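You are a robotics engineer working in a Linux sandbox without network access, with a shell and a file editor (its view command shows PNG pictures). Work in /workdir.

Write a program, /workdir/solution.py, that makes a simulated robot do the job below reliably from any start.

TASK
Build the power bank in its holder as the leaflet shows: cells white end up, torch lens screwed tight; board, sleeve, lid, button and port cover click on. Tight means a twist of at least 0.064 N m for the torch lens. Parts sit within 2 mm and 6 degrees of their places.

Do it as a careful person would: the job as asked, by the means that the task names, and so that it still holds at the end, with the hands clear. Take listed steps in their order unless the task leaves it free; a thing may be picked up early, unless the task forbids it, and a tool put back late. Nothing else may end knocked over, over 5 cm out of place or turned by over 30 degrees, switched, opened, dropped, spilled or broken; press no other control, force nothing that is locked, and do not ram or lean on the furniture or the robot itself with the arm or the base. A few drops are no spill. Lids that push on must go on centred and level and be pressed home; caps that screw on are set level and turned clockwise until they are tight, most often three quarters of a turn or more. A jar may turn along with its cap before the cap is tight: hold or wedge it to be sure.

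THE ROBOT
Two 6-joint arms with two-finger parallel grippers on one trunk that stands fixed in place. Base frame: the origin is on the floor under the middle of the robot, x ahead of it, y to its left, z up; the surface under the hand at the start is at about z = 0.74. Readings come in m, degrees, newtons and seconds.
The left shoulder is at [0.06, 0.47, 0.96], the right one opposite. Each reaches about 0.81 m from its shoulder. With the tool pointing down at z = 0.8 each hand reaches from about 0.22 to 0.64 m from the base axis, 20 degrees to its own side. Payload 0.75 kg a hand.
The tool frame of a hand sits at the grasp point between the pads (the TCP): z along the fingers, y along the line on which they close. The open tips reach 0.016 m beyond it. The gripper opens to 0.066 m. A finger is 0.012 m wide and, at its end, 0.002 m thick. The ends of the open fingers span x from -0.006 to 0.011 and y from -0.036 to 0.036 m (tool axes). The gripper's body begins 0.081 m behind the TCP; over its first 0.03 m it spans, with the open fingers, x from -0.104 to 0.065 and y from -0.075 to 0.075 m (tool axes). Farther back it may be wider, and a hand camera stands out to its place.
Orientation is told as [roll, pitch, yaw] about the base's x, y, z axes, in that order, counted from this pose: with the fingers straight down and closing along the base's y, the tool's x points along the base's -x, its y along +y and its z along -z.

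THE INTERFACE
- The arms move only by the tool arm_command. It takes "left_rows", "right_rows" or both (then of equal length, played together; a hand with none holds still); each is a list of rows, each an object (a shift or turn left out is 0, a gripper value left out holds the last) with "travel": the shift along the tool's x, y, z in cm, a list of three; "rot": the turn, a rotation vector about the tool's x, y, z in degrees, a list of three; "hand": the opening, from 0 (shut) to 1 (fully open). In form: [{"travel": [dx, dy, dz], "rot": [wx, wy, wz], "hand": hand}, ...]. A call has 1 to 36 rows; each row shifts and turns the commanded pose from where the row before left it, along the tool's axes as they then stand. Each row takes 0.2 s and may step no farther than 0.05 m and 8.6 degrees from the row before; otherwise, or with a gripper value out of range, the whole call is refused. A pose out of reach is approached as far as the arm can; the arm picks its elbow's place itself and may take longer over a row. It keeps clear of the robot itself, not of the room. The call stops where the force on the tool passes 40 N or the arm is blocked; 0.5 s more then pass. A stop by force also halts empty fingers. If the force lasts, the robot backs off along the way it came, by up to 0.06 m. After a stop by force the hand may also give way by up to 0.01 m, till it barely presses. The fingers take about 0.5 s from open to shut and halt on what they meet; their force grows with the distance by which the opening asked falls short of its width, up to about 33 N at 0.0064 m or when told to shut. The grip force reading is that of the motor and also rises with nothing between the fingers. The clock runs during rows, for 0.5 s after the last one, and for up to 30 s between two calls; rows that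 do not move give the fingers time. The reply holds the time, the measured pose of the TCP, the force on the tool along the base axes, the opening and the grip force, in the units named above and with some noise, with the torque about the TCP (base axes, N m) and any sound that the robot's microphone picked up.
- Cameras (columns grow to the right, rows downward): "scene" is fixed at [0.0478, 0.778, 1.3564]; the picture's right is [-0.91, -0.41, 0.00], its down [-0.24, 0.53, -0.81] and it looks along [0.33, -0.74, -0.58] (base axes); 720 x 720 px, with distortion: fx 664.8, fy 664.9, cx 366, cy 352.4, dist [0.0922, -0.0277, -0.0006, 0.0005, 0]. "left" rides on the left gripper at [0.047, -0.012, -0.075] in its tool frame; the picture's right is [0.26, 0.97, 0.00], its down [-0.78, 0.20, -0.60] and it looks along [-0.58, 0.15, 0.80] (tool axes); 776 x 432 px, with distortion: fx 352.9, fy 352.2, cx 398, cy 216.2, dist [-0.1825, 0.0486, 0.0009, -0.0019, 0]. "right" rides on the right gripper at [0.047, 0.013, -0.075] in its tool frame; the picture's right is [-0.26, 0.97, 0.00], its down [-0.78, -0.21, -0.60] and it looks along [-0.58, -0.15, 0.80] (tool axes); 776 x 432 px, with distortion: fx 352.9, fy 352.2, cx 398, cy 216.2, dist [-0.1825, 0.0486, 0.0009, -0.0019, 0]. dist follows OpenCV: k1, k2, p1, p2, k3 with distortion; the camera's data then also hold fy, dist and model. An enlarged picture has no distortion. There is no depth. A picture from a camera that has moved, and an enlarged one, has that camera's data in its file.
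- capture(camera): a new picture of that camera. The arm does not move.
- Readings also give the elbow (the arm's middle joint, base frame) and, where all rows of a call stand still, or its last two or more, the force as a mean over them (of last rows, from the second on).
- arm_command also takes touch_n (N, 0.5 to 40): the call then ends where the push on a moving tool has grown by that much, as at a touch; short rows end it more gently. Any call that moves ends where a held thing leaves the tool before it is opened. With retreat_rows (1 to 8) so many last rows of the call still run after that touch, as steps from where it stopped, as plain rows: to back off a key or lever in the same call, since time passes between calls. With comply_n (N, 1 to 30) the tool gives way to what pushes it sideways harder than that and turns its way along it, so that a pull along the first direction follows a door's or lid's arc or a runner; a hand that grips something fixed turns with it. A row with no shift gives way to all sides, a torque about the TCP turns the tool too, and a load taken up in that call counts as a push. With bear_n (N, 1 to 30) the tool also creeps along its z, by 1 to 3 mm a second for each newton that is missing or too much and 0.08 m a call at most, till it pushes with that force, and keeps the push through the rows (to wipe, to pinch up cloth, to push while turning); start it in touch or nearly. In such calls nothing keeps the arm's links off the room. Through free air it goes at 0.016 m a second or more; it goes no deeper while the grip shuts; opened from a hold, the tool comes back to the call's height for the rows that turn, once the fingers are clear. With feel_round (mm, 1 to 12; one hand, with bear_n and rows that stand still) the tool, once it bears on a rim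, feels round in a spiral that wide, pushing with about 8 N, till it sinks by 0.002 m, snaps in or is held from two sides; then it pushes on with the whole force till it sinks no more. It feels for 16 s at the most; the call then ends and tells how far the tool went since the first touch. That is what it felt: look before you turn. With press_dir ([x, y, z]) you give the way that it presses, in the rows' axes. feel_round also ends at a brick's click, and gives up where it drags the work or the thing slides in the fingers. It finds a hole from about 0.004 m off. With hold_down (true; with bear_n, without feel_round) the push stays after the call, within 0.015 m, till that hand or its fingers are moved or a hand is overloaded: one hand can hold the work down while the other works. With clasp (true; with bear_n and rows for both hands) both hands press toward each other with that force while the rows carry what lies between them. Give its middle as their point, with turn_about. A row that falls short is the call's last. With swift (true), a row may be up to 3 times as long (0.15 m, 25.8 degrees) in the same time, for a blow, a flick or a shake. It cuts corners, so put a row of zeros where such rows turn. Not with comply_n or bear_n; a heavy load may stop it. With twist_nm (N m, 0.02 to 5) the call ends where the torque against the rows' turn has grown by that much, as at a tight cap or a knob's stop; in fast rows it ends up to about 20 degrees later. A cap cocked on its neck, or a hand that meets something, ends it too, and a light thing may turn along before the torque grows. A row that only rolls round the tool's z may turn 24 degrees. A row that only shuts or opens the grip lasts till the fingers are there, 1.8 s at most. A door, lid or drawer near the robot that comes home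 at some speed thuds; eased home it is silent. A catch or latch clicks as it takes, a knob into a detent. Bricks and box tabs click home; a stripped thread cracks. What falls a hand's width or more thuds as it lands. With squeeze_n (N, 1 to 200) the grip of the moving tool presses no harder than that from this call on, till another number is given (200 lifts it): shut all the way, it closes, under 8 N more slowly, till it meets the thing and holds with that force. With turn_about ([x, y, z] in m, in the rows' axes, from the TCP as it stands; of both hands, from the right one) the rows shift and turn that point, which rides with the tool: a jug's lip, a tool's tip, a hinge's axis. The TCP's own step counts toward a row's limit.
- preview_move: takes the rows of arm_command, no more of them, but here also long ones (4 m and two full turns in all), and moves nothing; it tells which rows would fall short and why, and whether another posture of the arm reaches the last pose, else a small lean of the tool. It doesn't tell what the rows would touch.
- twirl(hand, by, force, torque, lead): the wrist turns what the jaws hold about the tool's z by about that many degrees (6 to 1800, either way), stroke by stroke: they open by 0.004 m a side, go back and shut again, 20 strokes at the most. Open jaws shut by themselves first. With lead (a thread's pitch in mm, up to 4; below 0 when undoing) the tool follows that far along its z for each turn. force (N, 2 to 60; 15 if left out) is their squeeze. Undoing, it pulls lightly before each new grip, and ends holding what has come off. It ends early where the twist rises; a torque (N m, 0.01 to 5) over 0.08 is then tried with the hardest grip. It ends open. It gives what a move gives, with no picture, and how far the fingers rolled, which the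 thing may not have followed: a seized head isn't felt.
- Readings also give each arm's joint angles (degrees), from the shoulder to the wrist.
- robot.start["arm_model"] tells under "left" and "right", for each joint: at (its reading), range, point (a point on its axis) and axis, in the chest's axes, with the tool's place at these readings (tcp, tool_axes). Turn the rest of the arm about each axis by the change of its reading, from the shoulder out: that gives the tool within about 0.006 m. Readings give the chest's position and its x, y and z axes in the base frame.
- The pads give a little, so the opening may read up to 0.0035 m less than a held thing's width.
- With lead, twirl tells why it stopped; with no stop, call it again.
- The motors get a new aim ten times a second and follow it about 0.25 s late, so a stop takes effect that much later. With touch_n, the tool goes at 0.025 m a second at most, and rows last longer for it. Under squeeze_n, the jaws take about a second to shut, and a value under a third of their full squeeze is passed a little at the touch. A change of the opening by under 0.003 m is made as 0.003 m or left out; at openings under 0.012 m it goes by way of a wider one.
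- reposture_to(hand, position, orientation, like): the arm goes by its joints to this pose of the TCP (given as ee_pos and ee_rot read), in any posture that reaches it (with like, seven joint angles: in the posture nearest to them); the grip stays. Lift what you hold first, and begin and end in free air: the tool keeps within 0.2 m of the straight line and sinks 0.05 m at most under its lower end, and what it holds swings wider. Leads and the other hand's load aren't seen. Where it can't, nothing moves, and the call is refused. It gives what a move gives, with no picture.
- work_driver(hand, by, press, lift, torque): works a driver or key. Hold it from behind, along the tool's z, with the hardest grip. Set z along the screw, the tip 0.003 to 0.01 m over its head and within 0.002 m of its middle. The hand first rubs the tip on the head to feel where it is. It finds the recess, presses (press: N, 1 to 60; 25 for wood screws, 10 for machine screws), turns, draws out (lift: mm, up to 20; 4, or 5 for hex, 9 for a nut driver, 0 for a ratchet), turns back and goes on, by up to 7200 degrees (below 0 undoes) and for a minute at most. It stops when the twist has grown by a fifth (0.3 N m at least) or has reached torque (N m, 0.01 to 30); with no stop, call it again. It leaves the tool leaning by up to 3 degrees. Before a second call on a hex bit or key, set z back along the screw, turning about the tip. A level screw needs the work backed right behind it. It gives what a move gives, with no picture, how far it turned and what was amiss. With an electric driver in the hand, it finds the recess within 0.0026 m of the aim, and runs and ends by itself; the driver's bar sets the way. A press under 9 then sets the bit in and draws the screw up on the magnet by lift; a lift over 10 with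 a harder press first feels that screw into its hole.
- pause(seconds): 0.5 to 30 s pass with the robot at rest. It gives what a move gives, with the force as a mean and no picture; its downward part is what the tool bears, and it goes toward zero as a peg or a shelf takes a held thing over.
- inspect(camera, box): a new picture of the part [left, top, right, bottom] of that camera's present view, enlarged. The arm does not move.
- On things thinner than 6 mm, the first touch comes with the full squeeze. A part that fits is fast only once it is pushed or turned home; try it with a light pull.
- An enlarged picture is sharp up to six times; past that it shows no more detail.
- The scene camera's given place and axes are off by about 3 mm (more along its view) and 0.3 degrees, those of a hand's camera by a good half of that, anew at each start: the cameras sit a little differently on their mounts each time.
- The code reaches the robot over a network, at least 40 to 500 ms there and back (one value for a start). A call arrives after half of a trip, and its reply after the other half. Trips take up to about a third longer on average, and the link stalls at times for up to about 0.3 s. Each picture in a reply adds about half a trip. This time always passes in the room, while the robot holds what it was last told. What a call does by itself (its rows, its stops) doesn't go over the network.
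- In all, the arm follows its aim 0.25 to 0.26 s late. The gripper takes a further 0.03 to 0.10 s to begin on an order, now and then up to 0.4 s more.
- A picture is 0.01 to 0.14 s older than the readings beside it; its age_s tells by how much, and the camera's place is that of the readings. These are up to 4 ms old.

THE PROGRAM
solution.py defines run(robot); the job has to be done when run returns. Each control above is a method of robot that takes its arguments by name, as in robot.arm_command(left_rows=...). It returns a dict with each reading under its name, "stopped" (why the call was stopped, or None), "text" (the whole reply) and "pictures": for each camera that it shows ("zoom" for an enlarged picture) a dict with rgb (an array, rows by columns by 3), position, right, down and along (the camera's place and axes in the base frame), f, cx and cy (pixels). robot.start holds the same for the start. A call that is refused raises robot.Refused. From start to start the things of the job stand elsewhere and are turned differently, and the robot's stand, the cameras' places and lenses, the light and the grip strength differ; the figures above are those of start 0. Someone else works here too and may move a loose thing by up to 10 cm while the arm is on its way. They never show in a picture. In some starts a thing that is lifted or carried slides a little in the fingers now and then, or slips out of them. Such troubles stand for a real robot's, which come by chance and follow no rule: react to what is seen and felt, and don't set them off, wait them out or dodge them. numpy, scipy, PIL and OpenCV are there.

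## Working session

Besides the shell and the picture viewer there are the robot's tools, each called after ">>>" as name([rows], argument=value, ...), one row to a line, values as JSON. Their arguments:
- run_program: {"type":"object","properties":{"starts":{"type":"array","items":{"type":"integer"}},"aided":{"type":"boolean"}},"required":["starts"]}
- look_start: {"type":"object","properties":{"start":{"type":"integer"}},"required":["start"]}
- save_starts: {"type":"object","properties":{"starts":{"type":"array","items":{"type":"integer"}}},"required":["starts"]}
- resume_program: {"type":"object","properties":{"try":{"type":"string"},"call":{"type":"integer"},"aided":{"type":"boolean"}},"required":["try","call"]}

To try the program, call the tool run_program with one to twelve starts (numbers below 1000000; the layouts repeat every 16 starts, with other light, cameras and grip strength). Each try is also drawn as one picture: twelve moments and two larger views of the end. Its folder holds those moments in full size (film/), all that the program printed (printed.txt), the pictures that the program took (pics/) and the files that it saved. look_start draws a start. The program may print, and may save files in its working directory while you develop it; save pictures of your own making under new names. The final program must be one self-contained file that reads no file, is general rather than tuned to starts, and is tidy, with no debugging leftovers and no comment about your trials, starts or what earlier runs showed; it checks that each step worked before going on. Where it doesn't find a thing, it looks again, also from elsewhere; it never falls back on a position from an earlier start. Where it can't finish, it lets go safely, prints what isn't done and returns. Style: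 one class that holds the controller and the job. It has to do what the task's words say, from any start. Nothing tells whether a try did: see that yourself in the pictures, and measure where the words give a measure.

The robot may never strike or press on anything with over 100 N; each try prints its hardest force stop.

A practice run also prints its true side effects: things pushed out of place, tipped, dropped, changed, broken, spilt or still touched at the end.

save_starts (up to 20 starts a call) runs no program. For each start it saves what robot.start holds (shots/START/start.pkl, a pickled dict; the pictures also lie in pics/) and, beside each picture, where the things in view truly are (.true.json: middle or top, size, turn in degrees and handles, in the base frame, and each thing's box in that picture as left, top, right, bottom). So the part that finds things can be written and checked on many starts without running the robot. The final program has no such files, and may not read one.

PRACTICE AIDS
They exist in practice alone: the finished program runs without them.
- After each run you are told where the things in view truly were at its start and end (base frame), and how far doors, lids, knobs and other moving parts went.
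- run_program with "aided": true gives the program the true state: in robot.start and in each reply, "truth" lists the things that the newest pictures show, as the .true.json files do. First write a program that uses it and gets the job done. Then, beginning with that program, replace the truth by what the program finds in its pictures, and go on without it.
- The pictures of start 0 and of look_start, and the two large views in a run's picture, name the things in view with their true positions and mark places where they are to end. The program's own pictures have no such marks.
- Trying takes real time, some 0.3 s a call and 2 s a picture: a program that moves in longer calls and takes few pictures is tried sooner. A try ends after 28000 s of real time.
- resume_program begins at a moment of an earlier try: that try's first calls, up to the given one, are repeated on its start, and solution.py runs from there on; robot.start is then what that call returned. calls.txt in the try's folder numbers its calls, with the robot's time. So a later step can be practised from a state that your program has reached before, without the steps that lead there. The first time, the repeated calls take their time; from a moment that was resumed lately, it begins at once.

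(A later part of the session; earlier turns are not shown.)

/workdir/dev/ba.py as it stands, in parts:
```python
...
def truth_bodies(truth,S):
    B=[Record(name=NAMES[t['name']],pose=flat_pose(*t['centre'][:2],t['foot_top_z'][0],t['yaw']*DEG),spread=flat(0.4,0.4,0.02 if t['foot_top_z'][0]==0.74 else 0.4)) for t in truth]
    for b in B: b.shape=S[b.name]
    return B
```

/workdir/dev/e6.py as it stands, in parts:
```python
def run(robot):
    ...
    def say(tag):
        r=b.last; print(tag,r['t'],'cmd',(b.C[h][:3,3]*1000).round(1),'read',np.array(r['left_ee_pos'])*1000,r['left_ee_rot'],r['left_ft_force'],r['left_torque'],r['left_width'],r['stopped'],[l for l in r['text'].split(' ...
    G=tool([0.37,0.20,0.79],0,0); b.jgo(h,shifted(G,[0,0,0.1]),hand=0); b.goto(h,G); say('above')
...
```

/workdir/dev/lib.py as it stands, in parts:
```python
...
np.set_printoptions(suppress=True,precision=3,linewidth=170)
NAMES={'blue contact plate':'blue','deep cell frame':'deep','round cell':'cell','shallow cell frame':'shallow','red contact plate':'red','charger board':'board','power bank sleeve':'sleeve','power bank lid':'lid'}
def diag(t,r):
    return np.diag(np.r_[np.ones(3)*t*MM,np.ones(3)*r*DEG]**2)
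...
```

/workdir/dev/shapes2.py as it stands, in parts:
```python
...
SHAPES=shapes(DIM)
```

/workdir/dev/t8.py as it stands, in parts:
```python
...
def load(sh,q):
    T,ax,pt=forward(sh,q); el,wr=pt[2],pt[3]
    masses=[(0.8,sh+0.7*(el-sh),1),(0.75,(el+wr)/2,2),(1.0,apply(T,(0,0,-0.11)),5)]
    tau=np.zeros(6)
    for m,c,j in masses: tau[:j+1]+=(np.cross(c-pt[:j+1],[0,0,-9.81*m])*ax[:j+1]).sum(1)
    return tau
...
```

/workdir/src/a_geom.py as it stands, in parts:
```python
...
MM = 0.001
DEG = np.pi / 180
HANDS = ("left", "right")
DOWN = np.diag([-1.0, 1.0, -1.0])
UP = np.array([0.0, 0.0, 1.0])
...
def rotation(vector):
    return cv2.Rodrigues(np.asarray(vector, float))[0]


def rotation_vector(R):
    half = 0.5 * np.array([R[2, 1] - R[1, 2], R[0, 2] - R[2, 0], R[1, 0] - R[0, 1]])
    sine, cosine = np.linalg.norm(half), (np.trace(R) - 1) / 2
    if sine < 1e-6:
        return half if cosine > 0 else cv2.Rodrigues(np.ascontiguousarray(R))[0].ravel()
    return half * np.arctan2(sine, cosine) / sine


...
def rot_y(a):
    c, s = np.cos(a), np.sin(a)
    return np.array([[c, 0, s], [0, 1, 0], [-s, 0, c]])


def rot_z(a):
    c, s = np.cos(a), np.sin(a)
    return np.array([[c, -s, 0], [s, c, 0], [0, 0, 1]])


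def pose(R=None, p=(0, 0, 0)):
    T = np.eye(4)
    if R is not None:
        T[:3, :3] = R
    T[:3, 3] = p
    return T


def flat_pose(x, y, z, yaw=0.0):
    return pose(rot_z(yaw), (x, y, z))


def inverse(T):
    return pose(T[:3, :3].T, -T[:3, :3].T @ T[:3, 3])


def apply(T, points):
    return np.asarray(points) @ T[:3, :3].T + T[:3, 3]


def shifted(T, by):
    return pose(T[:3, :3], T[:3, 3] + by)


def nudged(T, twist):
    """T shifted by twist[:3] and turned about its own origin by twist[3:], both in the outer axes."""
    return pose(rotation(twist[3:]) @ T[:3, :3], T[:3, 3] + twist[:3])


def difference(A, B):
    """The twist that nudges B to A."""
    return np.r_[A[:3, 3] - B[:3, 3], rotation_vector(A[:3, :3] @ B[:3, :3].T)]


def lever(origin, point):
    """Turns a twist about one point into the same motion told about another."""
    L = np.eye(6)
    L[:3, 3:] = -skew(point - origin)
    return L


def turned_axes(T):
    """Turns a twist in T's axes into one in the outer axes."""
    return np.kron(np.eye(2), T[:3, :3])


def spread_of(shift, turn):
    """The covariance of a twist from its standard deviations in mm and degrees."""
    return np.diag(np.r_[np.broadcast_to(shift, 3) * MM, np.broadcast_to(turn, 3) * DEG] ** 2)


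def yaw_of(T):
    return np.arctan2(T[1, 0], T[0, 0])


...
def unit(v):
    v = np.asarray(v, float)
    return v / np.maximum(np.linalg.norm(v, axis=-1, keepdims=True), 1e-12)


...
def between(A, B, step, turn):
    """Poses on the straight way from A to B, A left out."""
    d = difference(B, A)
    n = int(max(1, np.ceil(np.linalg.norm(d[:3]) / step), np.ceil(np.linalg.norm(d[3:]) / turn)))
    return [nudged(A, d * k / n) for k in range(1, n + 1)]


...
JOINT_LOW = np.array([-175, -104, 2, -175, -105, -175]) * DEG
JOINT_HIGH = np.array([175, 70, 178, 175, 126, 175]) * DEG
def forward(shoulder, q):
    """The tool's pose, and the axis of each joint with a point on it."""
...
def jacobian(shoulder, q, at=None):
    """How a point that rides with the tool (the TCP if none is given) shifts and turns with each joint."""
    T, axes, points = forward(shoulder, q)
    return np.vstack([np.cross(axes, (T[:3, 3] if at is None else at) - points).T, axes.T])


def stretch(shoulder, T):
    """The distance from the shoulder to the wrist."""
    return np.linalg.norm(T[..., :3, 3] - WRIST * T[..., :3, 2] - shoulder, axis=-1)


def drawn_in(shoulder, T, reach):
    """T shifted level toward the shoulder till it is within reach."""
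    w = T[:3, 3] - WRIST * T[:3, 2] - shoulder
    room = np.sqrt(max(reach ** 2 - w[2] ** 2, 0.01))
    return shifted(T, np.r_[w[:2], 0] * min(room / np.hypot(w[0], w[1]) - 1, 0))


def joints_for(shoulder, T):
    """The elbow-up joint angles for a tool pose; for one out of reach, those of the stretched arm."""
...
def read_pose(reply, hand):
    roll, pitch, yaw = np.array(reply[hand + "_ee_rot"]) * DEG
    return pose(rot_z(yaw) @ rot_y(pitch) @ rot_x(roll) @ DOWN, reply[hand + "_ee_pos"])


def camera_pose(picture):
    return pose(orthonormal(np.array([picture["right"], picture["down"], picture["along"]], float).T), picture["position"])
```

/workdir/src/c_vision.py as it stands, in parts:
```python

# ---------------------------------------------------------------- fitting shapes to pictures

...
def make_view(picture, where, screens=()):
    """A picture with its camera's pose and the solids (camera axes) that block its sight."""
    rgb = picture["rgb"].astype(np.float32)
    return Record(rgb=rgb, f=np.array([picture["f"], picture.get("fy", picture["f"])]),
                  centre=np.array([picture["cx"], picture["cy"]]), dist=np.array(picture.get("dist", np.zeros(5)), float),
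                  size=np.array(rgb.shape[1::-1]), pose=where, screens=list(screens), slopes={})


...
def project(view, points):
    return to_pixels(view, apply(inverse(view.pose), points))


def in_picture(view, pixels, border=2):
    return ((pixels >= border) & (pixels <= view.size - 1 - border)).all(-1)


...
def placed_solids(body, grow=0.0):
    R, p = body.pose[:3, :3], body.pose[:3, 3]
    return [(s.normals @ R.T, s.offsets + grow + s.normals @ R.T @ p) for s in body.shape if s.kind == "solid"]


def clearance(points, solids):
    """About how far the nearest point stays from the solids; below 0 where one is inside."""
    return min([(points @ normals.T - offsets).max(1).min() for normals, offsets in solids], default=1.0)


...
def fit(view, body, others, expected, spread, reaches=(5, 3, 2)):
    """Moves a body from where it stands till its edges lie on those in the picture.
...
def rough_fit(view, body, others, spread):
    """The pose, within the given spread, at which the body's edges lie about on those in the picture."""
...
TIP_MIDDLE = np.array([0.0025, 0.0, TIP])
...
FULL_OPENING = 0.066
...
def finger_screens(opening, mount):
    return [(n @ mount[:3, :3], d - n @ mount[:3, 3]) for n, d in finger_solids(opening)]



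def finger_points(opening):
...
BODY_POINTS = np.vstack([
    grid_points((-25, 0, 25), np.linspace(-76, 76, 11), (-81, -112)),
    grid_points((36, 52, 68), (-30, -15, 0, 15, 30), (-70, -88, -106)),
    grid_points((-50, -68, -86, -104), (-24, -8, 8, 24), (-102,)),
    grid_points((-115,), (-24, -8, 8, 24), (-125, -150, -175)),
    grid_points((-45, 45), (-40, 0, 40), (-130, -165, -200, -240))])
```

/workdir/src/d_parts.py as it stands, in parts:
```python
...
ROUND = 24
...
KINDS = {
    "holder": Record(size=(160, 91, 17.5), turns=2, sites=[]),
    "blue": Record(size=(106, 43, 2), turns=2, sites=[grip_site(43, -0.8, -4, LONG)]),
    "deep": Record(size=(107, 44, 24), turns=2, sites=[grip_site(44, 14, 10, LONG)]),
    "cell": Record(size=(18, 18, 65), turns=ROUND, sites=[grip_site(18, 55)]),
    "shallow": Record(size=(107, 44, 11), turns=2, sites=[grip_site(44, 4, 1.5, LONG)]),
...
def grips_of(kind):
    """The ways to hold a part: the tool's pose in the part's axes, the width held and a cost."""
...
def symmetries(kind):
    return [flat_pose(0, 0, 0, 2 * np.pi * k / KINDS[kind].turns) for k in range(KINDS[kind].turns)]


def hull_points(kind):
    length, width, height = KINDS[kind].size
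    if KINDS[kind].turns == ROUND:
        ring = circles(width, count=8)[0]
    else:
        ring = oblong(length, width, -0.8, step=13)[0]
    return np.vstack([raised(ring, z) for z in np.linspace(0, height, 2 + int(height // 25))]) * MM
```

```bash
cd /workdir; cat > src/f_main.py <<'E'


# ---------------------------------------------------------------- the builder

TABLE = 0.74
FULL_REACH, EASY_REACH = 0.603, 0.596
FRICTION_LAG = np.array([0.12, 0.85, 0.35, 0.2, 0.3, 0.22]) * DEG
JOINT_SETS = [np.flatnonzero([k >> j & 1 for j in range(6)]) for k in range(1, 64)]

# An arm's errors are its joints' offsets and twists of its base, its hand and its camera's mount.
JOINTS, BASE, DRIFT, MOUNT = (slice(6 * k, 6 * k + 6) for k in range(4))
ARM_SPREADS = (np.eye(6) * (2 * DEG) ** 2, spread_of(3, 0.4), spread_of(0.35, 0.06), spread_of((2, 2, 3), 0.25))
PICTURE_SPREAD = spread_of(0.1, 0.1)
MOST_THINGS = 40


class Builder:
    """Keeps a map of the bench and of the arms' own errors, and builds the power bank by it."""

    def __init__(self, robot):
        self.robot, self.reply = robot, robot.start
        self.things = []
        self.fixtures = []
        self.spread = np.zeros((48 + 6 * MOST_THINGS,) * 2)
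        chest = pose(np.array(self.reply["chest axes"]).T, self.reply["chest position"])
        self.arms = []
        for k, name in enumerate(HANDS):
            read = read_pose(self.reply, name)
            self.arms.append(Record(
                name=name, shoulder=apply(chest, self.reply["arm_model"][name]["point"][1]), aim=read, looked_from=read,
                mount=inverse(read) @ camera_pose(self.reply["pictures"][name]), looks=0, error=np.zeros(24),
                slot=np.arange(24 * k, 24 * k + 24), held=None, grip=None))
            for part, spread in zip((JOINTS, BASE, DRIFT, MOUNT), ARM_SPREADS):
                self.forget(self.arms[k].slot[part], spread)

    # ------------------------------------------------------------ the map

    def forget(self, slot, spread):
        self.spread[slot, :] = self.spread[:, slot] = 0
        self.spread[np.ix_(slot, slot)] = spread

    def add_thing(self, kind, where, spread):
        first = 48 + 6 * len(self.things)
        thing = Record(kind=kind, shape=SHAPES[kind], pose=where, slot=np.arange(first, first + 6), in_hand=None,
                       built=False, seen=None)
        self.things.append(thing)
        self.forget(thing.slot, spread)
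        return thing

    def all_of(self, kind):
        return [thing for thing in self.things if thing.kind == kind]

    def reading(self, arm):
        return read_pose(self.reply, arm.name)

    def base_error(self, arm):
        return nudged(pose(None, arm.shoulder), arm.error[BASE]) @ pose(None, -arm.shoulder)

    def tool(self, arm, read=None):
        """Where the tool truly is at a reading, by default the latest."""
        q = joints_for(arm.shoulder, self.reading(arm) if read is None else read) + arm.error[JOINTS]
        return nudged(self.base_error(arm) @ forward(arm.shoulder, q)[0], arm.error[DRIFT])

    def joints_at(self, arm, T):
        """The joint readings at which the tool truly is at T."""
        return joints_for(arm.shoulder, inverse(self.base_error(arm)) @ nudged(T, -arm.error[DRIFT])) - arm.error[JOINTS]

    def solids(self, leave_out=(), near=None, within=0.0):
        return [solid for thing in self.things if not any(thing is other for other in leave_out)
                and (near is None or np.linalg.norm((thing.pose[:3, 3] - near)[:2]) < within + KINDS[thing.kind].size[0] * MM / 2)
                for solid in placed_solids(thing)]

    def place_view(self, arm, view):
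        view.tool = self.tool(arm, view.read)
        view.pose = view.tool @ nudged(arm.mount, arm.error[MOUNT])
        if arm.held:
            arm.held.pose = view.tool @ arm.held.in_hand

    def relative_motion(self, arm, view, thing):
        """How a thing moves against a camera with each number of the map."""
        at, A = thing.pose[:3, 3], np.zeros((6, len(self.spread)))
        A[:, arm.slot[MOUNT]] = -lever(view.pose[:3, 3], at) @ turned_axes(view.tool)
        if thing is arm.held:
            A[:, thing.slot] = turned_axes(view.tool)
        else:
            A[:, thing.slot] = np.eye(6)
            A[:, arm.slot[JOINTS]] = -jacobian(arm.shoulder, joints_for(arm.shoulder, view.read) + arm.error[JOINTS], at)
            A[:, arm.slot[BASE]] = -lever(arm.shoulder, at)
            A[:, arm.slot[DRIFT]] = -lever(view.tool[:3, 3], at)
        return A

    def learn(self, A, spread, twist, spread_after):
        """Carries what a picture showed about one thing over to the whole map."""
        gain = self.spread @ A.T @ np.linalg.inv(spread)
        self.spread -= gain @ (spread - spread_after) @ gain.T
        self.spread = (self.spread + self.spread.T) / 2
        change = gain @ twist
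        for arm in self.arms:
            arm.error += change[arm.slot]
        for thing in self.things:
            if thing.in_hand is None:
                thing.pose = nudged(thing.pose, change[thing.slot])
            else:
                thing.in_hand = nudged(thing.in_hand, change[thing.slot])

    def match(self, arm, view, thing):
        """Looks for a thing near where the map has it, and learns from it if it is there."""
        A = self.relative_motion(arm, view, thing)
        spread = A @ self.spread @ A.T + PICTURE_SPREAD
        middle = (view.pose[:3, 3] + thing.pose[:3, 3]) / 2
        others = self.solids([thing], middle, np.linalg.norm((middle - thing.pose[:3, 3])[:2]) + 0.06)
        guess = Record(shape=thing.shape, pose=rough_fit(view, thing, others, spread))
        found = fit(view, guess, others, thing.pose, spread)
        twist = difference(found.pose, thing.pose)
        found.surprise = twist @ np.linalg.solve(spread, twist)
        found.good = found.count * found.share >= 10 and found.share > 0.5 and found.surprise < 60
        if found.good:
            self.learn(A, spread, twist, found.spread)
            self.place_view(arm, view)
        return found

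    def picture(self, arm):
        picture = self.robot.capture(camera=arm.name)["pictures"][arm.name]
        arm.looks += 1
        arm.mount = nudged(arm.mount, difference(inverse(self.reading(arm)) @ camera_pose(picture), arm.mount) / arm.looks)
        view = make_view(picture, None, finger_screens(self.reply[arm.name + "_width"], nudged(arm.mount, arm.error[MOUNT])))
        view.read = camera_pose(picture) @ inverse(arm.mount)
        way = difference(view.read, arm.looked_from)
        kept, drift = np.exp(-0.05 - np.linalg.norm(way[:3]) / 0.15 - np.linalg.norm(way[3:])), arm.slot[DRIFT]
        arm.looked_from = view.read
        arm.error[DRIFT] *= kept
        self.spread[drift, :] *= kept
        self.spread[:, drift] *= kept
        self.spread[np.ix_(drift, drift)] += (1 - kept ** 2) * ARM_SPREADS[2]
        self.place_view(arm, view)
        return view

    def look(self, arm):
        """Takes a picture and brings the map into line with it."""
        view = self.picture(arm)
        if arm.held:
            self.spread[np.ix_(arm.held.slot, arm.held.slot)] += spread_of((1, 0.3, 1), (0.5, 2, 0.5))
        for thing in sorted(self.things, key=lambda t: -KINDS[t.kind].size[0] / np.linalg.norm(t.pose[:3, 3] - view.pose[:3, 3])):
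            thing.seen = None
            if (thing is arm.held or thing.in_hand is None) and in_picture(view, project(view, apply(thing.pose, hull_points(thing.kind)))).any():
                thing.seen = self.match(arm, view, thing)
        return view

    # ------------------------------------------------------------ moving

    def send(self, arm, aims, opening=None, **options):
        """Commands the arm through poses as it reads them; tells whether it was stopped."""
        steps = [arm.aim]
        for T in aims:
            steps += between(steps[-1], drawn_in(arm.shoulder, T, FULL_REACH), 0.045, 8 * DEG)
        for first in range(1, len(steps), 36):
            rows = []
            for T in steps[first:first + 36]:
                step, arm.aim = inverse(arm.aim) @ T, T
                rows.append({"travel": (100 * step[:3, 3]).tolist(), "rot": (rotation_vector(step[:3, :3]) / DEG).tolist()})
            if opening is not None:
                rows[0]["hand"] = float(np.clip(opening / FULL_OPENING, 0, 1))
            self.reply = self.robot.arm_command(**{arm.name + "_rows": rows}, **options)
            if self.reply["stopped"]:
                arm.aim = self.reading(arm)
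                break
        if arm.held:
            arm.held.pose = self.tool(arm) @ arm.held.in_hand
        return bool(self.reply["stopped"])

    def lag(self, arm):
        return joints_for(arm.shoulder, arm.aim) - joints_for(arm.shoulder, self.reading(arm))

    def follow(self, arm, path, opening=None, **options):
        """Moves the tool along true poses, leading each joint by what its friction holds it back."""
        q, lag, aims = joints_for(arm.shoulder, self.reading(arm)), np.clip(self.lag(arm), -FRICTION_LAG, FRICTION_LAG), []
        start = q
        for T in path:
            step = self.joints_at(arm, T) - q
            q, lag = q + step, np.clip(lag + 6 * step, -FRICTION_LAG, FRICTION_LAG)
            aims.append(forward(arm.shoulder, q + lag)[0])
        stopped = self.send(arm, aims + aims[-1:], opening, **options)
        if not stopped and np.abs(q - start).max() > 4 * DEG:
            arm.aim = forward(arm.shoulder, joints_for(arm.shoulder, arm.aim) - 0.5 * (self.lag(arm) - lag))[0]
        return stopped

    def slide(self, arm, goal, step=0.012, opening=None, **options):
        return self.follow(arm, between(self.tool(arm), goal, step, 5 * DEG), opening, **options)

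    def miss(self, arm, goal, point):
        """The twist from the tool to its goal, told about a point in the tool's axes."""
        return difference(goal @ pose(None, point), self.tool(arm) @ pose(None, point))

    def steer(self, arm, goal, slack, point=TIP_MIDDLE, tries=6):
        """Nudges single joints till the tool is at its goal within the slack (mm level, mm up, degrees tilt, degrees turn)."""
        scale = np.r_[np.array(slack)[[0, 0, 1]] * MM, np.array(slack)[[2, 2, 3]] * DEG]
        for attempt in range(tries + 1):
            miss = self.miss(arm, goal, point) / scale
            if np.abs(miss).max() < 1 or attempt == tries:
                break
            q, lag = joints_for(arm.shoulder, self.reading(arm)), self.lag(arm)
            J = jacobian(arm.shoulder, q, apply(self.reading(arm), point)) / scale[:, None]
            choices = []
            for joints in JOINT_SETS:
                step = np.zeros(6)
                step[joints] = np.linalg.lstsq(J[:, joints], miss, rcond=None)[0]
                lead = np.sign(step) * np.maximum(0, 0.8 * FRICTION_LAG - np.sign(step) * lag)
                doubt = (step != 0) * (0.07 * DEG + 0.15 * np.abs(lead))
                choices.append((np.sum((miss - J @ step) ** 2) + np.sum((J * doubt) ** 2), step + lead))
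            change = min(choices, key=lambda choice: choice[0])[1]
            if change[1] == 0:
                change[1] = -0.6 * lag[1]
            self.send(arm, [forward(arm.shoulder, q + lag + change)[0]] * 2)
        return np.abs(miss).max() < 1

    def outline_points(self, arm, opening):
        points = [finger_points(opening), BODY_POINTS]
        if arm.held:
            points.append(apply(arm.held.in_hand, hull_points(arm.held.kind)))
        return np.vstack(points)

    def route(self, arm, goal):
        """A way to the goal that goes up, across above everything, and down."""
        start = self.tool(arm)
        points = self.outline_points(arm, FULL_OPENING)
        solids = self.solids([arm.held]) + self.fixtures
        best = (-np.inf, None)
        for rise in np.arange(0, 0.16, 0.02):
            for pull in (0, 0.05):
                ends = []
                for T in (start, goal):
                    height = max(start[2, 3], goal[2, 3], TABLE + 0.085 - (apply(T, points)[:, 2].min() - T[2, 3])) + rise
                    ends.append(drawn_in(arm.shoulder, shifted(T, (0, 0, height - T[2, 3])), EASY_REACH))
                a, b = (joints_for(arm.shoulder, T) for T in ends)
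                count = int(max(np.abs(b - a).sum() / (9 * DEG), np.linalg.norm(difference(*ends)[:3]) / 0.03)) + 1
                across = []
                for share in np.linspace(0, 1, count + 1):
                    place = (1 - share) * ends[0][:3, 3] + share * ends[1][:3, 3] - (pull * np.sin(np.pi * share), 0, 0)
                    across.append(drawn_in(arm.shoulder, pose(forward(arm.shoulder, a + share * (b - a))[0][:3, :3], place), EASY_REACH))
                swept = np.vstack([apply(T, points) for T in across])
                margin = min(clearance(swept, solids), swept[:, 2].min() - TABLE - 0.05)
                if margin > best[0] + 0.002:
                    best = (margin, across)
                if best[0] > 0.02:
                    break
            if best[0] > 0.02:
                break
        across = best[1]
        return between(start, across[0], 0.025, 8 * DEG) + across + across[-1:] + between(across[-1], goal, 0.02, 8 * DEG)

    def travel(self, arm, goal, opening=None):
        return self.follow(arm, self.route(arm, goal), opening)

    def park(self, arm):
        side = np.sign(arm.shoulder[1])
        rest = pose(rot_z(-side * 30 * DEG) @ DOWN, arm.shoulder + (0.26, -side * 0.06, 0.03))
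        if np.linalg.norm(difference(rest, self.tool(arm))[:3]) > 0.03:
            self.travel(arm, rest)

    def set_fingers(self, arm, opening, **options):
        return self.send(arm, [arm.aim] * 3, opening, **options)

    # ------------------------------------------------------------ planning

    def stance_cost(self, arm, T, points, solids, rise):
        """What it costs to stand at T and rise from there; infinite where the arm can't or would touch something."""
        reach = max(stretch(arm.shoulder, T), stretch(arm.shoulder, shifted(T, rise * UP)))
        if reach > EASY_REACH:
            return np.inf
        q = joints_for(arm.shoulder, T)
        if (q < JOINT_LOW + 8 * DEG).any() or (q > JOINT_HIGH - 8 * DEG).any() or abs(q[3]) > 75 * DEG or q[4] < 15 * DEG:
            return np.inf
        placed = apply(T, points)
        body = placed[-len(BODY_POINTS):]
        gaps = np.array([clearance(placed[:-len(BODY_POINTS)], solids) / 0.002,
                         min(clearance(body, solids), body[:, 2].min() - TABLE) / 0.008])
        if gaps.min() < 1:
            return np.inf
        return (max(reach - 0.56, 0) / 0.025) ** 2 + np.sum(2 / gaps ** 2) + 0.1 * q[5] ** 2

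    def stance(self, arm, part, where, grip, rise, ignore=()):
        """The best of the part's symmetric poses for the tool, with its cost."""
        tools = np.array([where @ turn @ grip.pose for turn in symmetries(part.kind)])
        tools = tools[stretch(arm.shoulder, tools) < EASY_REACH]
        if not len(tools):
            return np.inf, None
        points = np.vstack([finger_points(min(grip.width + 0.008, FULL_OPENING)), BODY_POINTS])
        solids = self.solids([part, *ignore], where[:3, 3], 0.22) + self.fixtures
        costs = [self.stance_cost(arm, T, points, solids, rise) for T in tools]
        return min(costs), tools[np.argmin(costs)]

    def best_carry(self, arm, part, start, goal, rise, ignore=(), limit=np.inf):
        """The cheapest grip with which one arm takes the part from one pose to another."""
        best = Record(cost=limit, arm=None)
        for grip in grips_of(part.kind):
            if grip.cost >= best.cost:
                break
            there, place = self.stance(arm, part, goal, grip, rise, ignore)
            if grip.cost + there < best.cost:
                here, pick = self.stance(arm, part, start, grip, 0.04)
                if grip.cost + there + here < best.cost:
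                    best = Record(cost=grip.cost + there + here, arm=arm, grip=grip, pick=pick, place=place)
        return best

    # ------------------------------------------------------------ handling

    def attach(self, arm, part, grip):
        part.in_hand = inverse(self.tool(arm)) @ part.pose
        part.in_hand[1, 3] = 0
        arm.held, arm.grip = part, grip
        self.forget(part.slot, spread_of((1.5, 1, 1.5), (1.5, 3, 2)))

    def detach(self, arm, spread):
        part = arm.held
        part.pose, part.in_hand, arm.held = self.tool(arm) @ part.in_hand, None, None
        self.forget(part.slot, spread)

    def pick(self, part, carry):
        arm, grip = carry.arm, carry.grip
        for other in self.arms:
            if other is not arm:
                self.park(other)
        hold = inverse(part.pose) @ carry.pick
        opening = min(grip.width + 0.01, FULL_OPENING)
        self.travel(arm, shifted(part.pose @ hold, 0.04 * UP), opening)
        self.look(arm)
        if KINDS[part.kind].turns == ROUND:
            hold = inverse(part.pose) @ pose(carry.pick[:3, :3], apply(part.pose, hold[:3, 3]))
        self.slide(arm, shifted(part.pose @ hold, 0.006 * UP))
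        self.steer(arm, part.pose @ hold, (1.0, 0.8, 1.2, 1.5))
        self.set_fingers(arm, 0)
        self.attach(arm, part, grip)
        self.slide(arm, shifted(self.tool(arm), 0.04 * UP))
        self.look(arm)

    def tool_for(self, arm, goal, like):
        """The tool's pose that puts the held part at its goal, in the symmetric way that is most like a given pose."""
        tools = [goal @ turn @ inverse(arm.held.in_hand) for turn in symmetries(arm.held.kind)]
        best = min(tools, key=lambda T: np.linalg.norm(difference(T, like)[3:]))
        if KINDS[arm.held.kind].turns == ROUND:
            best = goal @ flat_pose(0, 0, 0, difference(like, best)[5]) @ inverse(goal) @ best
        return best


def run(robot):
    Builder(robot).build()
E
cat > dev/harness.py <<'E'

import pickle,time,os,json,functools
np.set_printoptions(suppress=True,precision=2,linewidth=200)
U6=np.r_[[1000]*3,[1/DEG]*3]
NAMES={'blue contact plate':'blue','deep cell frame':'deep','round cell':'cell','shallow cell frame':'shallow','red contact plate':'red','charger board':'board','power bank sleeve':'sleeve','power bank lid':'lid'}
LOG=[None]
def say(*a):
    if LOG[0] is None: LOG[0]=open('log.txt','w')
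    print(*a,file=LOG[0],flush=True)
def fmt(v): return '['+' '.join('%.1f'%x for x in v)+']'
def fp(T): return fmt(np.r_[T[:3,3]*1000,rotation_vector(T[:3,:3]@rot_z(-yaw_of(T)))[:2]/DEG,yaw_of(T)/DEG])
class Proxy:
    def __init__(s,robot,n=0): s.r=robot; s.start=robot.start; s.n=n; s.Refused=robot.Refused; s.tape=open('tape.pkl','wb'); s.keep('start',{},robot.start)
    def keep(s,name,kw,r):
        r=dict(r); r['pictures']={k:{a:b for a,b in p.items() if a!='rgb'} for k,p in r.get('pictures',{}).items()}
        pickle.dump((s.n,name,kw,r),s.tape); s.tape.flush()
    def __getattr__(s,name):
        def call(**kw):
            r=getattr(s.r,name)(**kw); s.n+=1; s.keep(name,kw,r)
            extra=[l for l in r.get('text','').split('\n') if l and not l.startswith(('left_','right_','chest','t:','left joints','right joints','stops so far'))]
            if extra and name not in('capture','inspect'): say('   !',s.n,extra)
            return r
        return call
def cpu(): return time.process_time()
class Traced(Builder):
    VERBOSE=True
    def t(s): return '%d %.0fs'%(s.robot.n,s.reply['t'])
    def look(s,arm,*a,**k):
        c=cpu(); v=super().look(arm,*a,**k)
        say(s.t(),'look',arm.name,'cpu%.1f'%(cpu()-c),' '.join('%s%s:%d/%.2f/%.0f'%(t.kind,'' if t.seen.good else '?',t.seen.count,t.seen.share,t.seen.surprise) for t in s.things if t.seen and t.seen.count>12 and (not t.seen.good or t is arm.held or t.seen.surprise>8)))
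        if arm.held: say('      in hand',fmt(difference(inverse(arm.held.in_hand),arm.held.in_hand0)*U6) if hasattr(arm.held,'in_hand0') else '')
        s.snap(arm,v); return v
    def snap(s,arm,v):
        with open('views.pkl','ab') as f: pickle.dump((s.robot.n,arm.name,v.pose,s.reply[arm.name+'_width'],nudged(arm.mount,arm.error[MOUNT]),[(t.kind,t.pose,t.seen and t.seen.good,t is arm.held) for t in s.things]),f)
    def attach(s,arm,part,*a):
        super().attach(arm,part,*a); part.in_hand0=inverse(part.in_hand); say(s.t(),'attach',part.kind,'width %.1f'%(s.reply[arm.name+'_width']*1000),s.reply[arm.name+'_gripper_force'])
    def steer(s,arm,goal,slack,point=TIP_MIDDLE,**k):
        s.watch=(goal,point); say(s.t(),'steer from',fmt(s.miss(arm,goal,point)*U6),'lag',fmt(s.lag(arm)/DEG*10)); r=super().steer(arm,goal,slack,point,**k); s.watch=None; return r
    watch=None
    def send(s,arm,*a,**k):
        r=super().send(arm,*a,**k)
        if s.watch is not None and s.VERBOSE: say('     ',s.robot.n,fmt(s.miss(arm,*s.watch)*U6),'lag',fmt(s.lag(arm)/DEG*10),'F',fmt(s.reply[arm.name+'_ft_force']))
        return r
    def checkpoint(s,name):
        d={k:v for k,v in s.__dict__.items() if k not in('robot','reply')}
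        pickle.dump((s.robot.n,d,{k:v for k,v in s.reply.items() if k!='pictures'}),open('ck_%s.pkl'%name,'wb')); say(s.t(),'CHECKPOINT',name,s.robot.n)
    @classmethod
    def resume(cls,robot,path):
        n,d,reply=pickle.load(open(path,'rb')); s=cls.__new__(cls); s.__dict__.update(d); s.robot=Proxy(robot,n); s.reply=reply
        for t in s.things: t.shape=SHAPES[t.kind]
        return s
    def report(s):
        for a in s.arms: say(a.name,'err',fmt(a.error[JOINTS]/DEG),fmt(a.error[BASE]*U6),fmt(a.error[DRIFT]*U6),fmt(a.error[MOUNT]*U6),'sd mount',fmt(np.sqrt(np.diag(s.spread))[a.slot[MOUNT]]*U6))
E
cat > dev/seed1.py <<'E'

def seed(s):
    for t in s.robot.start['truth']:
        k=NAMES[t['name']]; z=t['foot_top_z'][0]
        s.add_thing(k,flat_pose(*t['centre'][:2],z,t['yaw']*DEG),spread_of((3,3,0.1 if z==0.74 else 1),(0.1,0.1,2)))
    for k,x,y,a in(('lid',0.490,-0.225,-90),('holder',0.528,0.1,-90),('lens',0.3538,0.3482,0),('cover',0.3827,0.2633,165),('button',0.6188,0.4326,0)):
        s.add_thing(k,flat_pose(x,y,0.74,a*DEG),spread_of((3,3,0.1),(0.1,0.1,2)))
    H=s.all_of('holder')[0].pose[:3,3]; n=unit([1,0,-0.35])
    s.fixtures=[(np.array([-n,(0,1,0),(0,-1,0),UP]),np.array([-n@(H+(0.10,0,0)),H[1]+0.2,-H[1]+0.2,1.05])),(np.array([[-1.,0,0]]),np.array([-H[0]-0.27]))]
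    for arm in s.arms[::-1]:
        side=np.sign(arm.shoulder[1])
        for (x,y,z),yaw,lean in(((0.36,0.3,0.98),0,20),((0.42,0.15,0.92),-60,0),((0.42,0.25,0.92),60,20),((0.35,0.2,0.90),0,-10)):
            s.travel(arm,pose(rot_z(yaw*side*DEG)@DOWN@rot_y(lean*DEG),(x,y*side,z)),0); s.look(arm)
        s.park(arm) if side<0 else None
    s.report()
E
cat > dev/x1.py <<'E'

def run(robot):
    s=Traced(Proxy(robot)); seed(s); s.checkpoint('survey')
    H=s.all_of('holder')[0]; part=s.all_of('blue')[0]; arm=s.arms[0]
    goal=lambda z: H.pose@pose(None,(0,0,z*MM))
    c=s.best_carry(arm,part,part.pose,goal(22),0.03); say('carry',c.cost,c.grip.lean/DEG,fp(inverse(c.grip.pose)))
    s.pick(part,c)
    s.travel(arm,s.tool_for(arm,goal(40),c.place)); s.look(arm)
    s.slide(arm,s.tool_for(arm,goal(27),c.place)); s.look(arm); s.checkpoint('blue_hover')
    s.steer(arm,s.tool_for(arm,goal(22),c.place),(0.35,1,0.8,0.25),part.in_hand[:3,3],tries=20); s.look(arm)
    say('rel',fp(inverse(H.pose)@part.pose))
    s.set_fingers(arm,0.052); s.detach(arm,spread_of((1,1,4),(4,2,1))); part.pose=goal(9)
    s.slide(arm,shifted(s.tool(arm),0.04*UP)); s.look(arm); say('rel',fp(inverse(H.pose)@part.pose)); s.report(); s.checkpoint('blue')
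E
cat > mk.sh <<'E'
#!/bin/bash
# usage: mk.sh dev/files...
cd /workdir; cat src/a_geom.py src/b_shapes.py dev/shapes2.py src/c_vision.py src/d_parts.py $(ls src/e_*.py 2>/dev/null) src/f_main.py "$@" > solution.py; python3 -m py_compile solution.py
E
chmod +x mk.sh; ./mk.sh dev/harness.py dev/seed1.py dev/x1.py
cat > dev/dry.py <<'E'
# dry run of solution.py against an ideal robot with blank pictures, to catch slips of the pen
import sys,os,pickle,numpy as np
os.makedirs('/tmp/dry',exist_ok=True); os.chdir('/tmp/dry')
exec(open('/workdir/solution.py').read())
from scipy.spatial.transform import Rotation as Ro
class Dry:
    Refused=ValueError
    def __init__(s):
        s.start,_=pickle.load(open('/workdir/runs/007_start1/log.pkl','rb')); s.T={h:read_pose(s.start,h) for h in HANDS}; s.M={h:inverse(s.T[h])@camera_pose(s.start['pictures'][h]) for h in HANDS}; s.r=dict(s.start)
    def arm_command(s,**kw):
        for h in HANDS:
            for row in kw.get(h+'_rows',[]):
                assert np.linalg.norm(row['travel'])<5 and np.linalg.norm(row['rot'])<8.6
                s.T[h]=s.T[h]@pose(rotation(np.array(row['rot'])*DEG),np.array(row['travel'])/100); s.r['t']+=0.2
                if 'hand' in row: s.r[h+'_width']=row['hand']*0.066
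            s.r[h+'_ee_pos']=s.T[h][:3,3].copy(); s.r[h+'_ee_rot']=Ro.from_matrix(s.T[h][:3,:3]@DOWN).as_euler('xyz',degrees=True)
        s.r['t']+=0.5; s.r['text']=''; return dict(s.r)
    def capture(s,camera):
        C=s.T[camera]@s.M[camera]; p=dict(s.start['pictures'][camera]); p.update(position=C[:3,3],right=C[:3,0],down=C[:3,1],along=C[:3,2],rgb=p['rgb']*0)
        return dict(pictures={camera:p})
run(Dry())
E
time python3 dev/dry.py; cat /tmp/dry/log.txt | cut -c1-200 | grep -v look
```

```text
left err [0.0 0.0 0.0 0.0 0.0 0.0] [0.0 0.0 0.0 0.0 0.0 0.0] [0.0 0.0 0.0 0.0 0.0 0.0] [0.0 0.0 0.0 0.0 0.0 0.0] sd mount [2.0 2.0 3.0 0.2 0.2 0.2]
right err [0.0 0.0 0.0 0.0 0.0 0.0] [0.0 0.0 0.0 0.0 0.0 0.0] [0.0 0.0 0.0 0.0 0.0 0.0] [0.0 0.0 0.0 0.0 0.0 0.0] sd mount [2.0 2.0 3.0 0.2 0.2 0.2]
17 42s CHECKPOINT survey 17
carry 3.4664572873215276 16.0 [17.1 0.0 19.4 178.2 -0.0 180.0]
20 51s steer from [-0.8 -1.6 -3.6 -0.1 -0.2 -0.1] lag [-0.7 6.4 3.0 -0.8 -2.8 1.0]
      21 [-0.7 1.1 -4.2 1.0 0.1 0.1] lag [-0.7 6.5 2.9 -0.8 -2.7 1.1] F [-0.2 0.3 -0.3]
      22 [-0.9 0.7 -4.2 1.2 0.4 -0.1] lag [-0.7 6.5 2.9 -0.8 -2.7 1.1] F [-0.2 0.3 -0.3]
      23 [-0.0 -0.5 0.3 0.9 0.1 -0.1] lag [-0.7 6.5 2.8 -0.8 -2.7 1.1] F [-0.2 0.3 -0.3]
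24 55s attach blue width 0.0 0.1
      in hand [0.0 0.0 0.0 0.0 0.0 0.0]
      in hand [0.0 0.0 0.0 0.0 0.0 0.0]
      in hand [0.0 0.0 0.0 0.0 0.0 0.0]
30 60s CHECKPOINT blue_hover 30
30 60s steer from [-0.6 2.5 -3.0 0.2 0.2 0.2] lag [0.3 3.4 2.1 -1.0 -1.6 1.0]
      31 [-0.6 -0.6 -2.2 -0.6 0.2 -0.2] lag [0.3 3.5 2.1 -1.0 -1.6 1.0] F [-0.2 0.3 -0.3]
      32 [-0.4 0.4 -1.9 -0.1 0.6 0.0] lag [0.3 3.5 2.0 -1.0 -1.6 1.0] F [-0.2 0.3 -0.3]
      33 [1.1 -0.5 3.4 -0.4 0.1 0.0] lag [0.3 3.5 2.0 -1.0 -1.6 1.0] F [-0.2 0.3 -0.3]
      34 [-1.9 0.5 -4.3 -0.4 0.3 -0.1] lag [0.3 3.4 2.1 -1.0 -1.7 0.9] F [-0.2 0.3 -0.3]
      35 [-0.4 0.4 -1.9 -0.2 0.4 0.0] lag [0.3 3.5 2.0 -1.0 -1.6 1.0] F [-0.2 0.3 -0.3]
      36 [1.1 -0.5 3.3 -0.4 0.0 0.0] lag [0.3 3.5 2.0 -1.0 -1.6 1.0] F [-0.2 0.3 -0.3]
      37 [-1.9 0.5 -4.2 -0.5 0.2 -0.1] lag [0.3 3.4 2.1 -1.0 -1.7 0.9] F [-0.2 0.3 -0.3]
      38 [-0.4 0.4 -1.9 -0.2 0.3 0.0] lag [0.3 3.5 2.0 -1.0 -1.6 1.0] F [-0.2 0.3 -0.3]
      39 [-0.5 0.2 -2.0 -0.2 0.5 -0.1] lag [0.3 3.5 2.0 -1.0 -1.6 1.0] F [-0.2 0.3 -0.3]
      40 [1.0 -0.8 3.2 -0.4 0.1 -0.1] lag [0.3 3.5 2.0 -1.0 -1.6 1.0] F [-0.2 0.3 -0.3]
      41 [-1.5 1.5 -4.2 -0.1 0.4 0.2] lag [0.3 3.4 2.1 -1.0 -1.6 1.0] F [-0.2 0.3 -0.3]
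      42 [-0.5 0.3 -1.8 -0.2 0.5 -0.0] lag [0.3 3.5 2.0 -1.0 -1.6 1.0] F [-0.2 0.3 -0.3]
      43 [1.0 -0.7 3.4 -0.4 0.0 -0.0] lag [0.3 3.5 2.0 -1.0 -1.6 1.0] F [-0.2 0.3 -0.3]
      44 [-1.4 1.5 -4.0 -0.2 0.3 0.2] lag [0.3 3.4 2.1 -1.0 -1.6 1.0] F [-0.2 0.3 -0.3]
      45 [-0.4 0.3 -1.6 -0.2 0.4 -0.0] lag [0.3 3.5 2.0 -1.0 -1.6 1.0] F [-0.2 0.3 -0.3]
      46 [1.0 -0.6 3.5 -0.5 -0.0 -0.0] lag [0.3 3.5 2.0 -1.0 -1.6 1.0] F [-0.2 0.3 -0.3]
      47 [-1.9 0.5 -4.2 -0.5 0.2 -0.0] lag [0.3 3.4 2.1 -1.0 -1.7 0.9] F [-0.2 0.3 -0.3]
      48 [-0.4 0.4 -1.8 -0.3 0.3 0.0] lag [0.3 3.5 2.0 -1.0 -1.6 1.0] F [-0.2 0.3 -0.3]
      49 [-0.5 0.2 -2.0 -0.2 0.5 -0.1] lag [0.3 3.5 2.0 -1.0 -1.6 1.0] F [-0.2 0.3 -0.3]
      50 [1.0 -0.8 3.3 -0.5 0.1 -0.1] lag [0.3 3.5 2.0 -1.0 -1.6 1.0] F [-0.2 0.3 -0.3]
      in hand [0.0 0.0 0.0 0.0 0.0 0.0]
rel [-0.8 -1.0 18.7 0.1 0.5 0.1]
rel [0.0 0.0 9.0 0.0 0.0 0.0]
left err [0.0 0.0 0.0 0.0 0.0 0.0] [0.0 0.0 0.0 0.0 0.0 0.0] [0.0 0.0 0.0 0.0 0.0 0.0] [0.0 0.0 0.0 0.0 0.0 0.0] sd mount [2.0 2.0 3.0 0.2 0.2 0.2]
right err [0.0 0.0 0.0 0.0 0.0 0.0] [0.0 0.0 0.0 0.0 0.0 0.0] [0.0 0.0 0.0 0.0 0.0 0.0] [0.0 0.0 0.0 0.0 0.0 0.0] sd mount [2.0 2.0 3.0 0.2 0.2 0.2]
54 81s CHECKPOINT blue 54
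real	0m4.028s
user	0m3.723s
sys	0m0.415s
```

```bash
cd /workdir; ls; wc -l src/*.py dev/harness.py dev/seed1.py dev/x1.py dev/shapes2.py; ls runs | tail -5
```

```text
__pycache__
dev
mk.sh
old
pics
runs
shots
solution.py
src
start0
  187 src/a_geom.py
   94 src/b_shapes.py
  273 src/c_vision.py
   54 src/d_parts.py
  346 src/f_main.py
   53 dev/harness.py
   15 dev/seed1.py
   13 dev/x1.py
   39 dev/shapes2.py
 1074 total
011_start1
012_start1
013_start1
014_start1
015_start1
```

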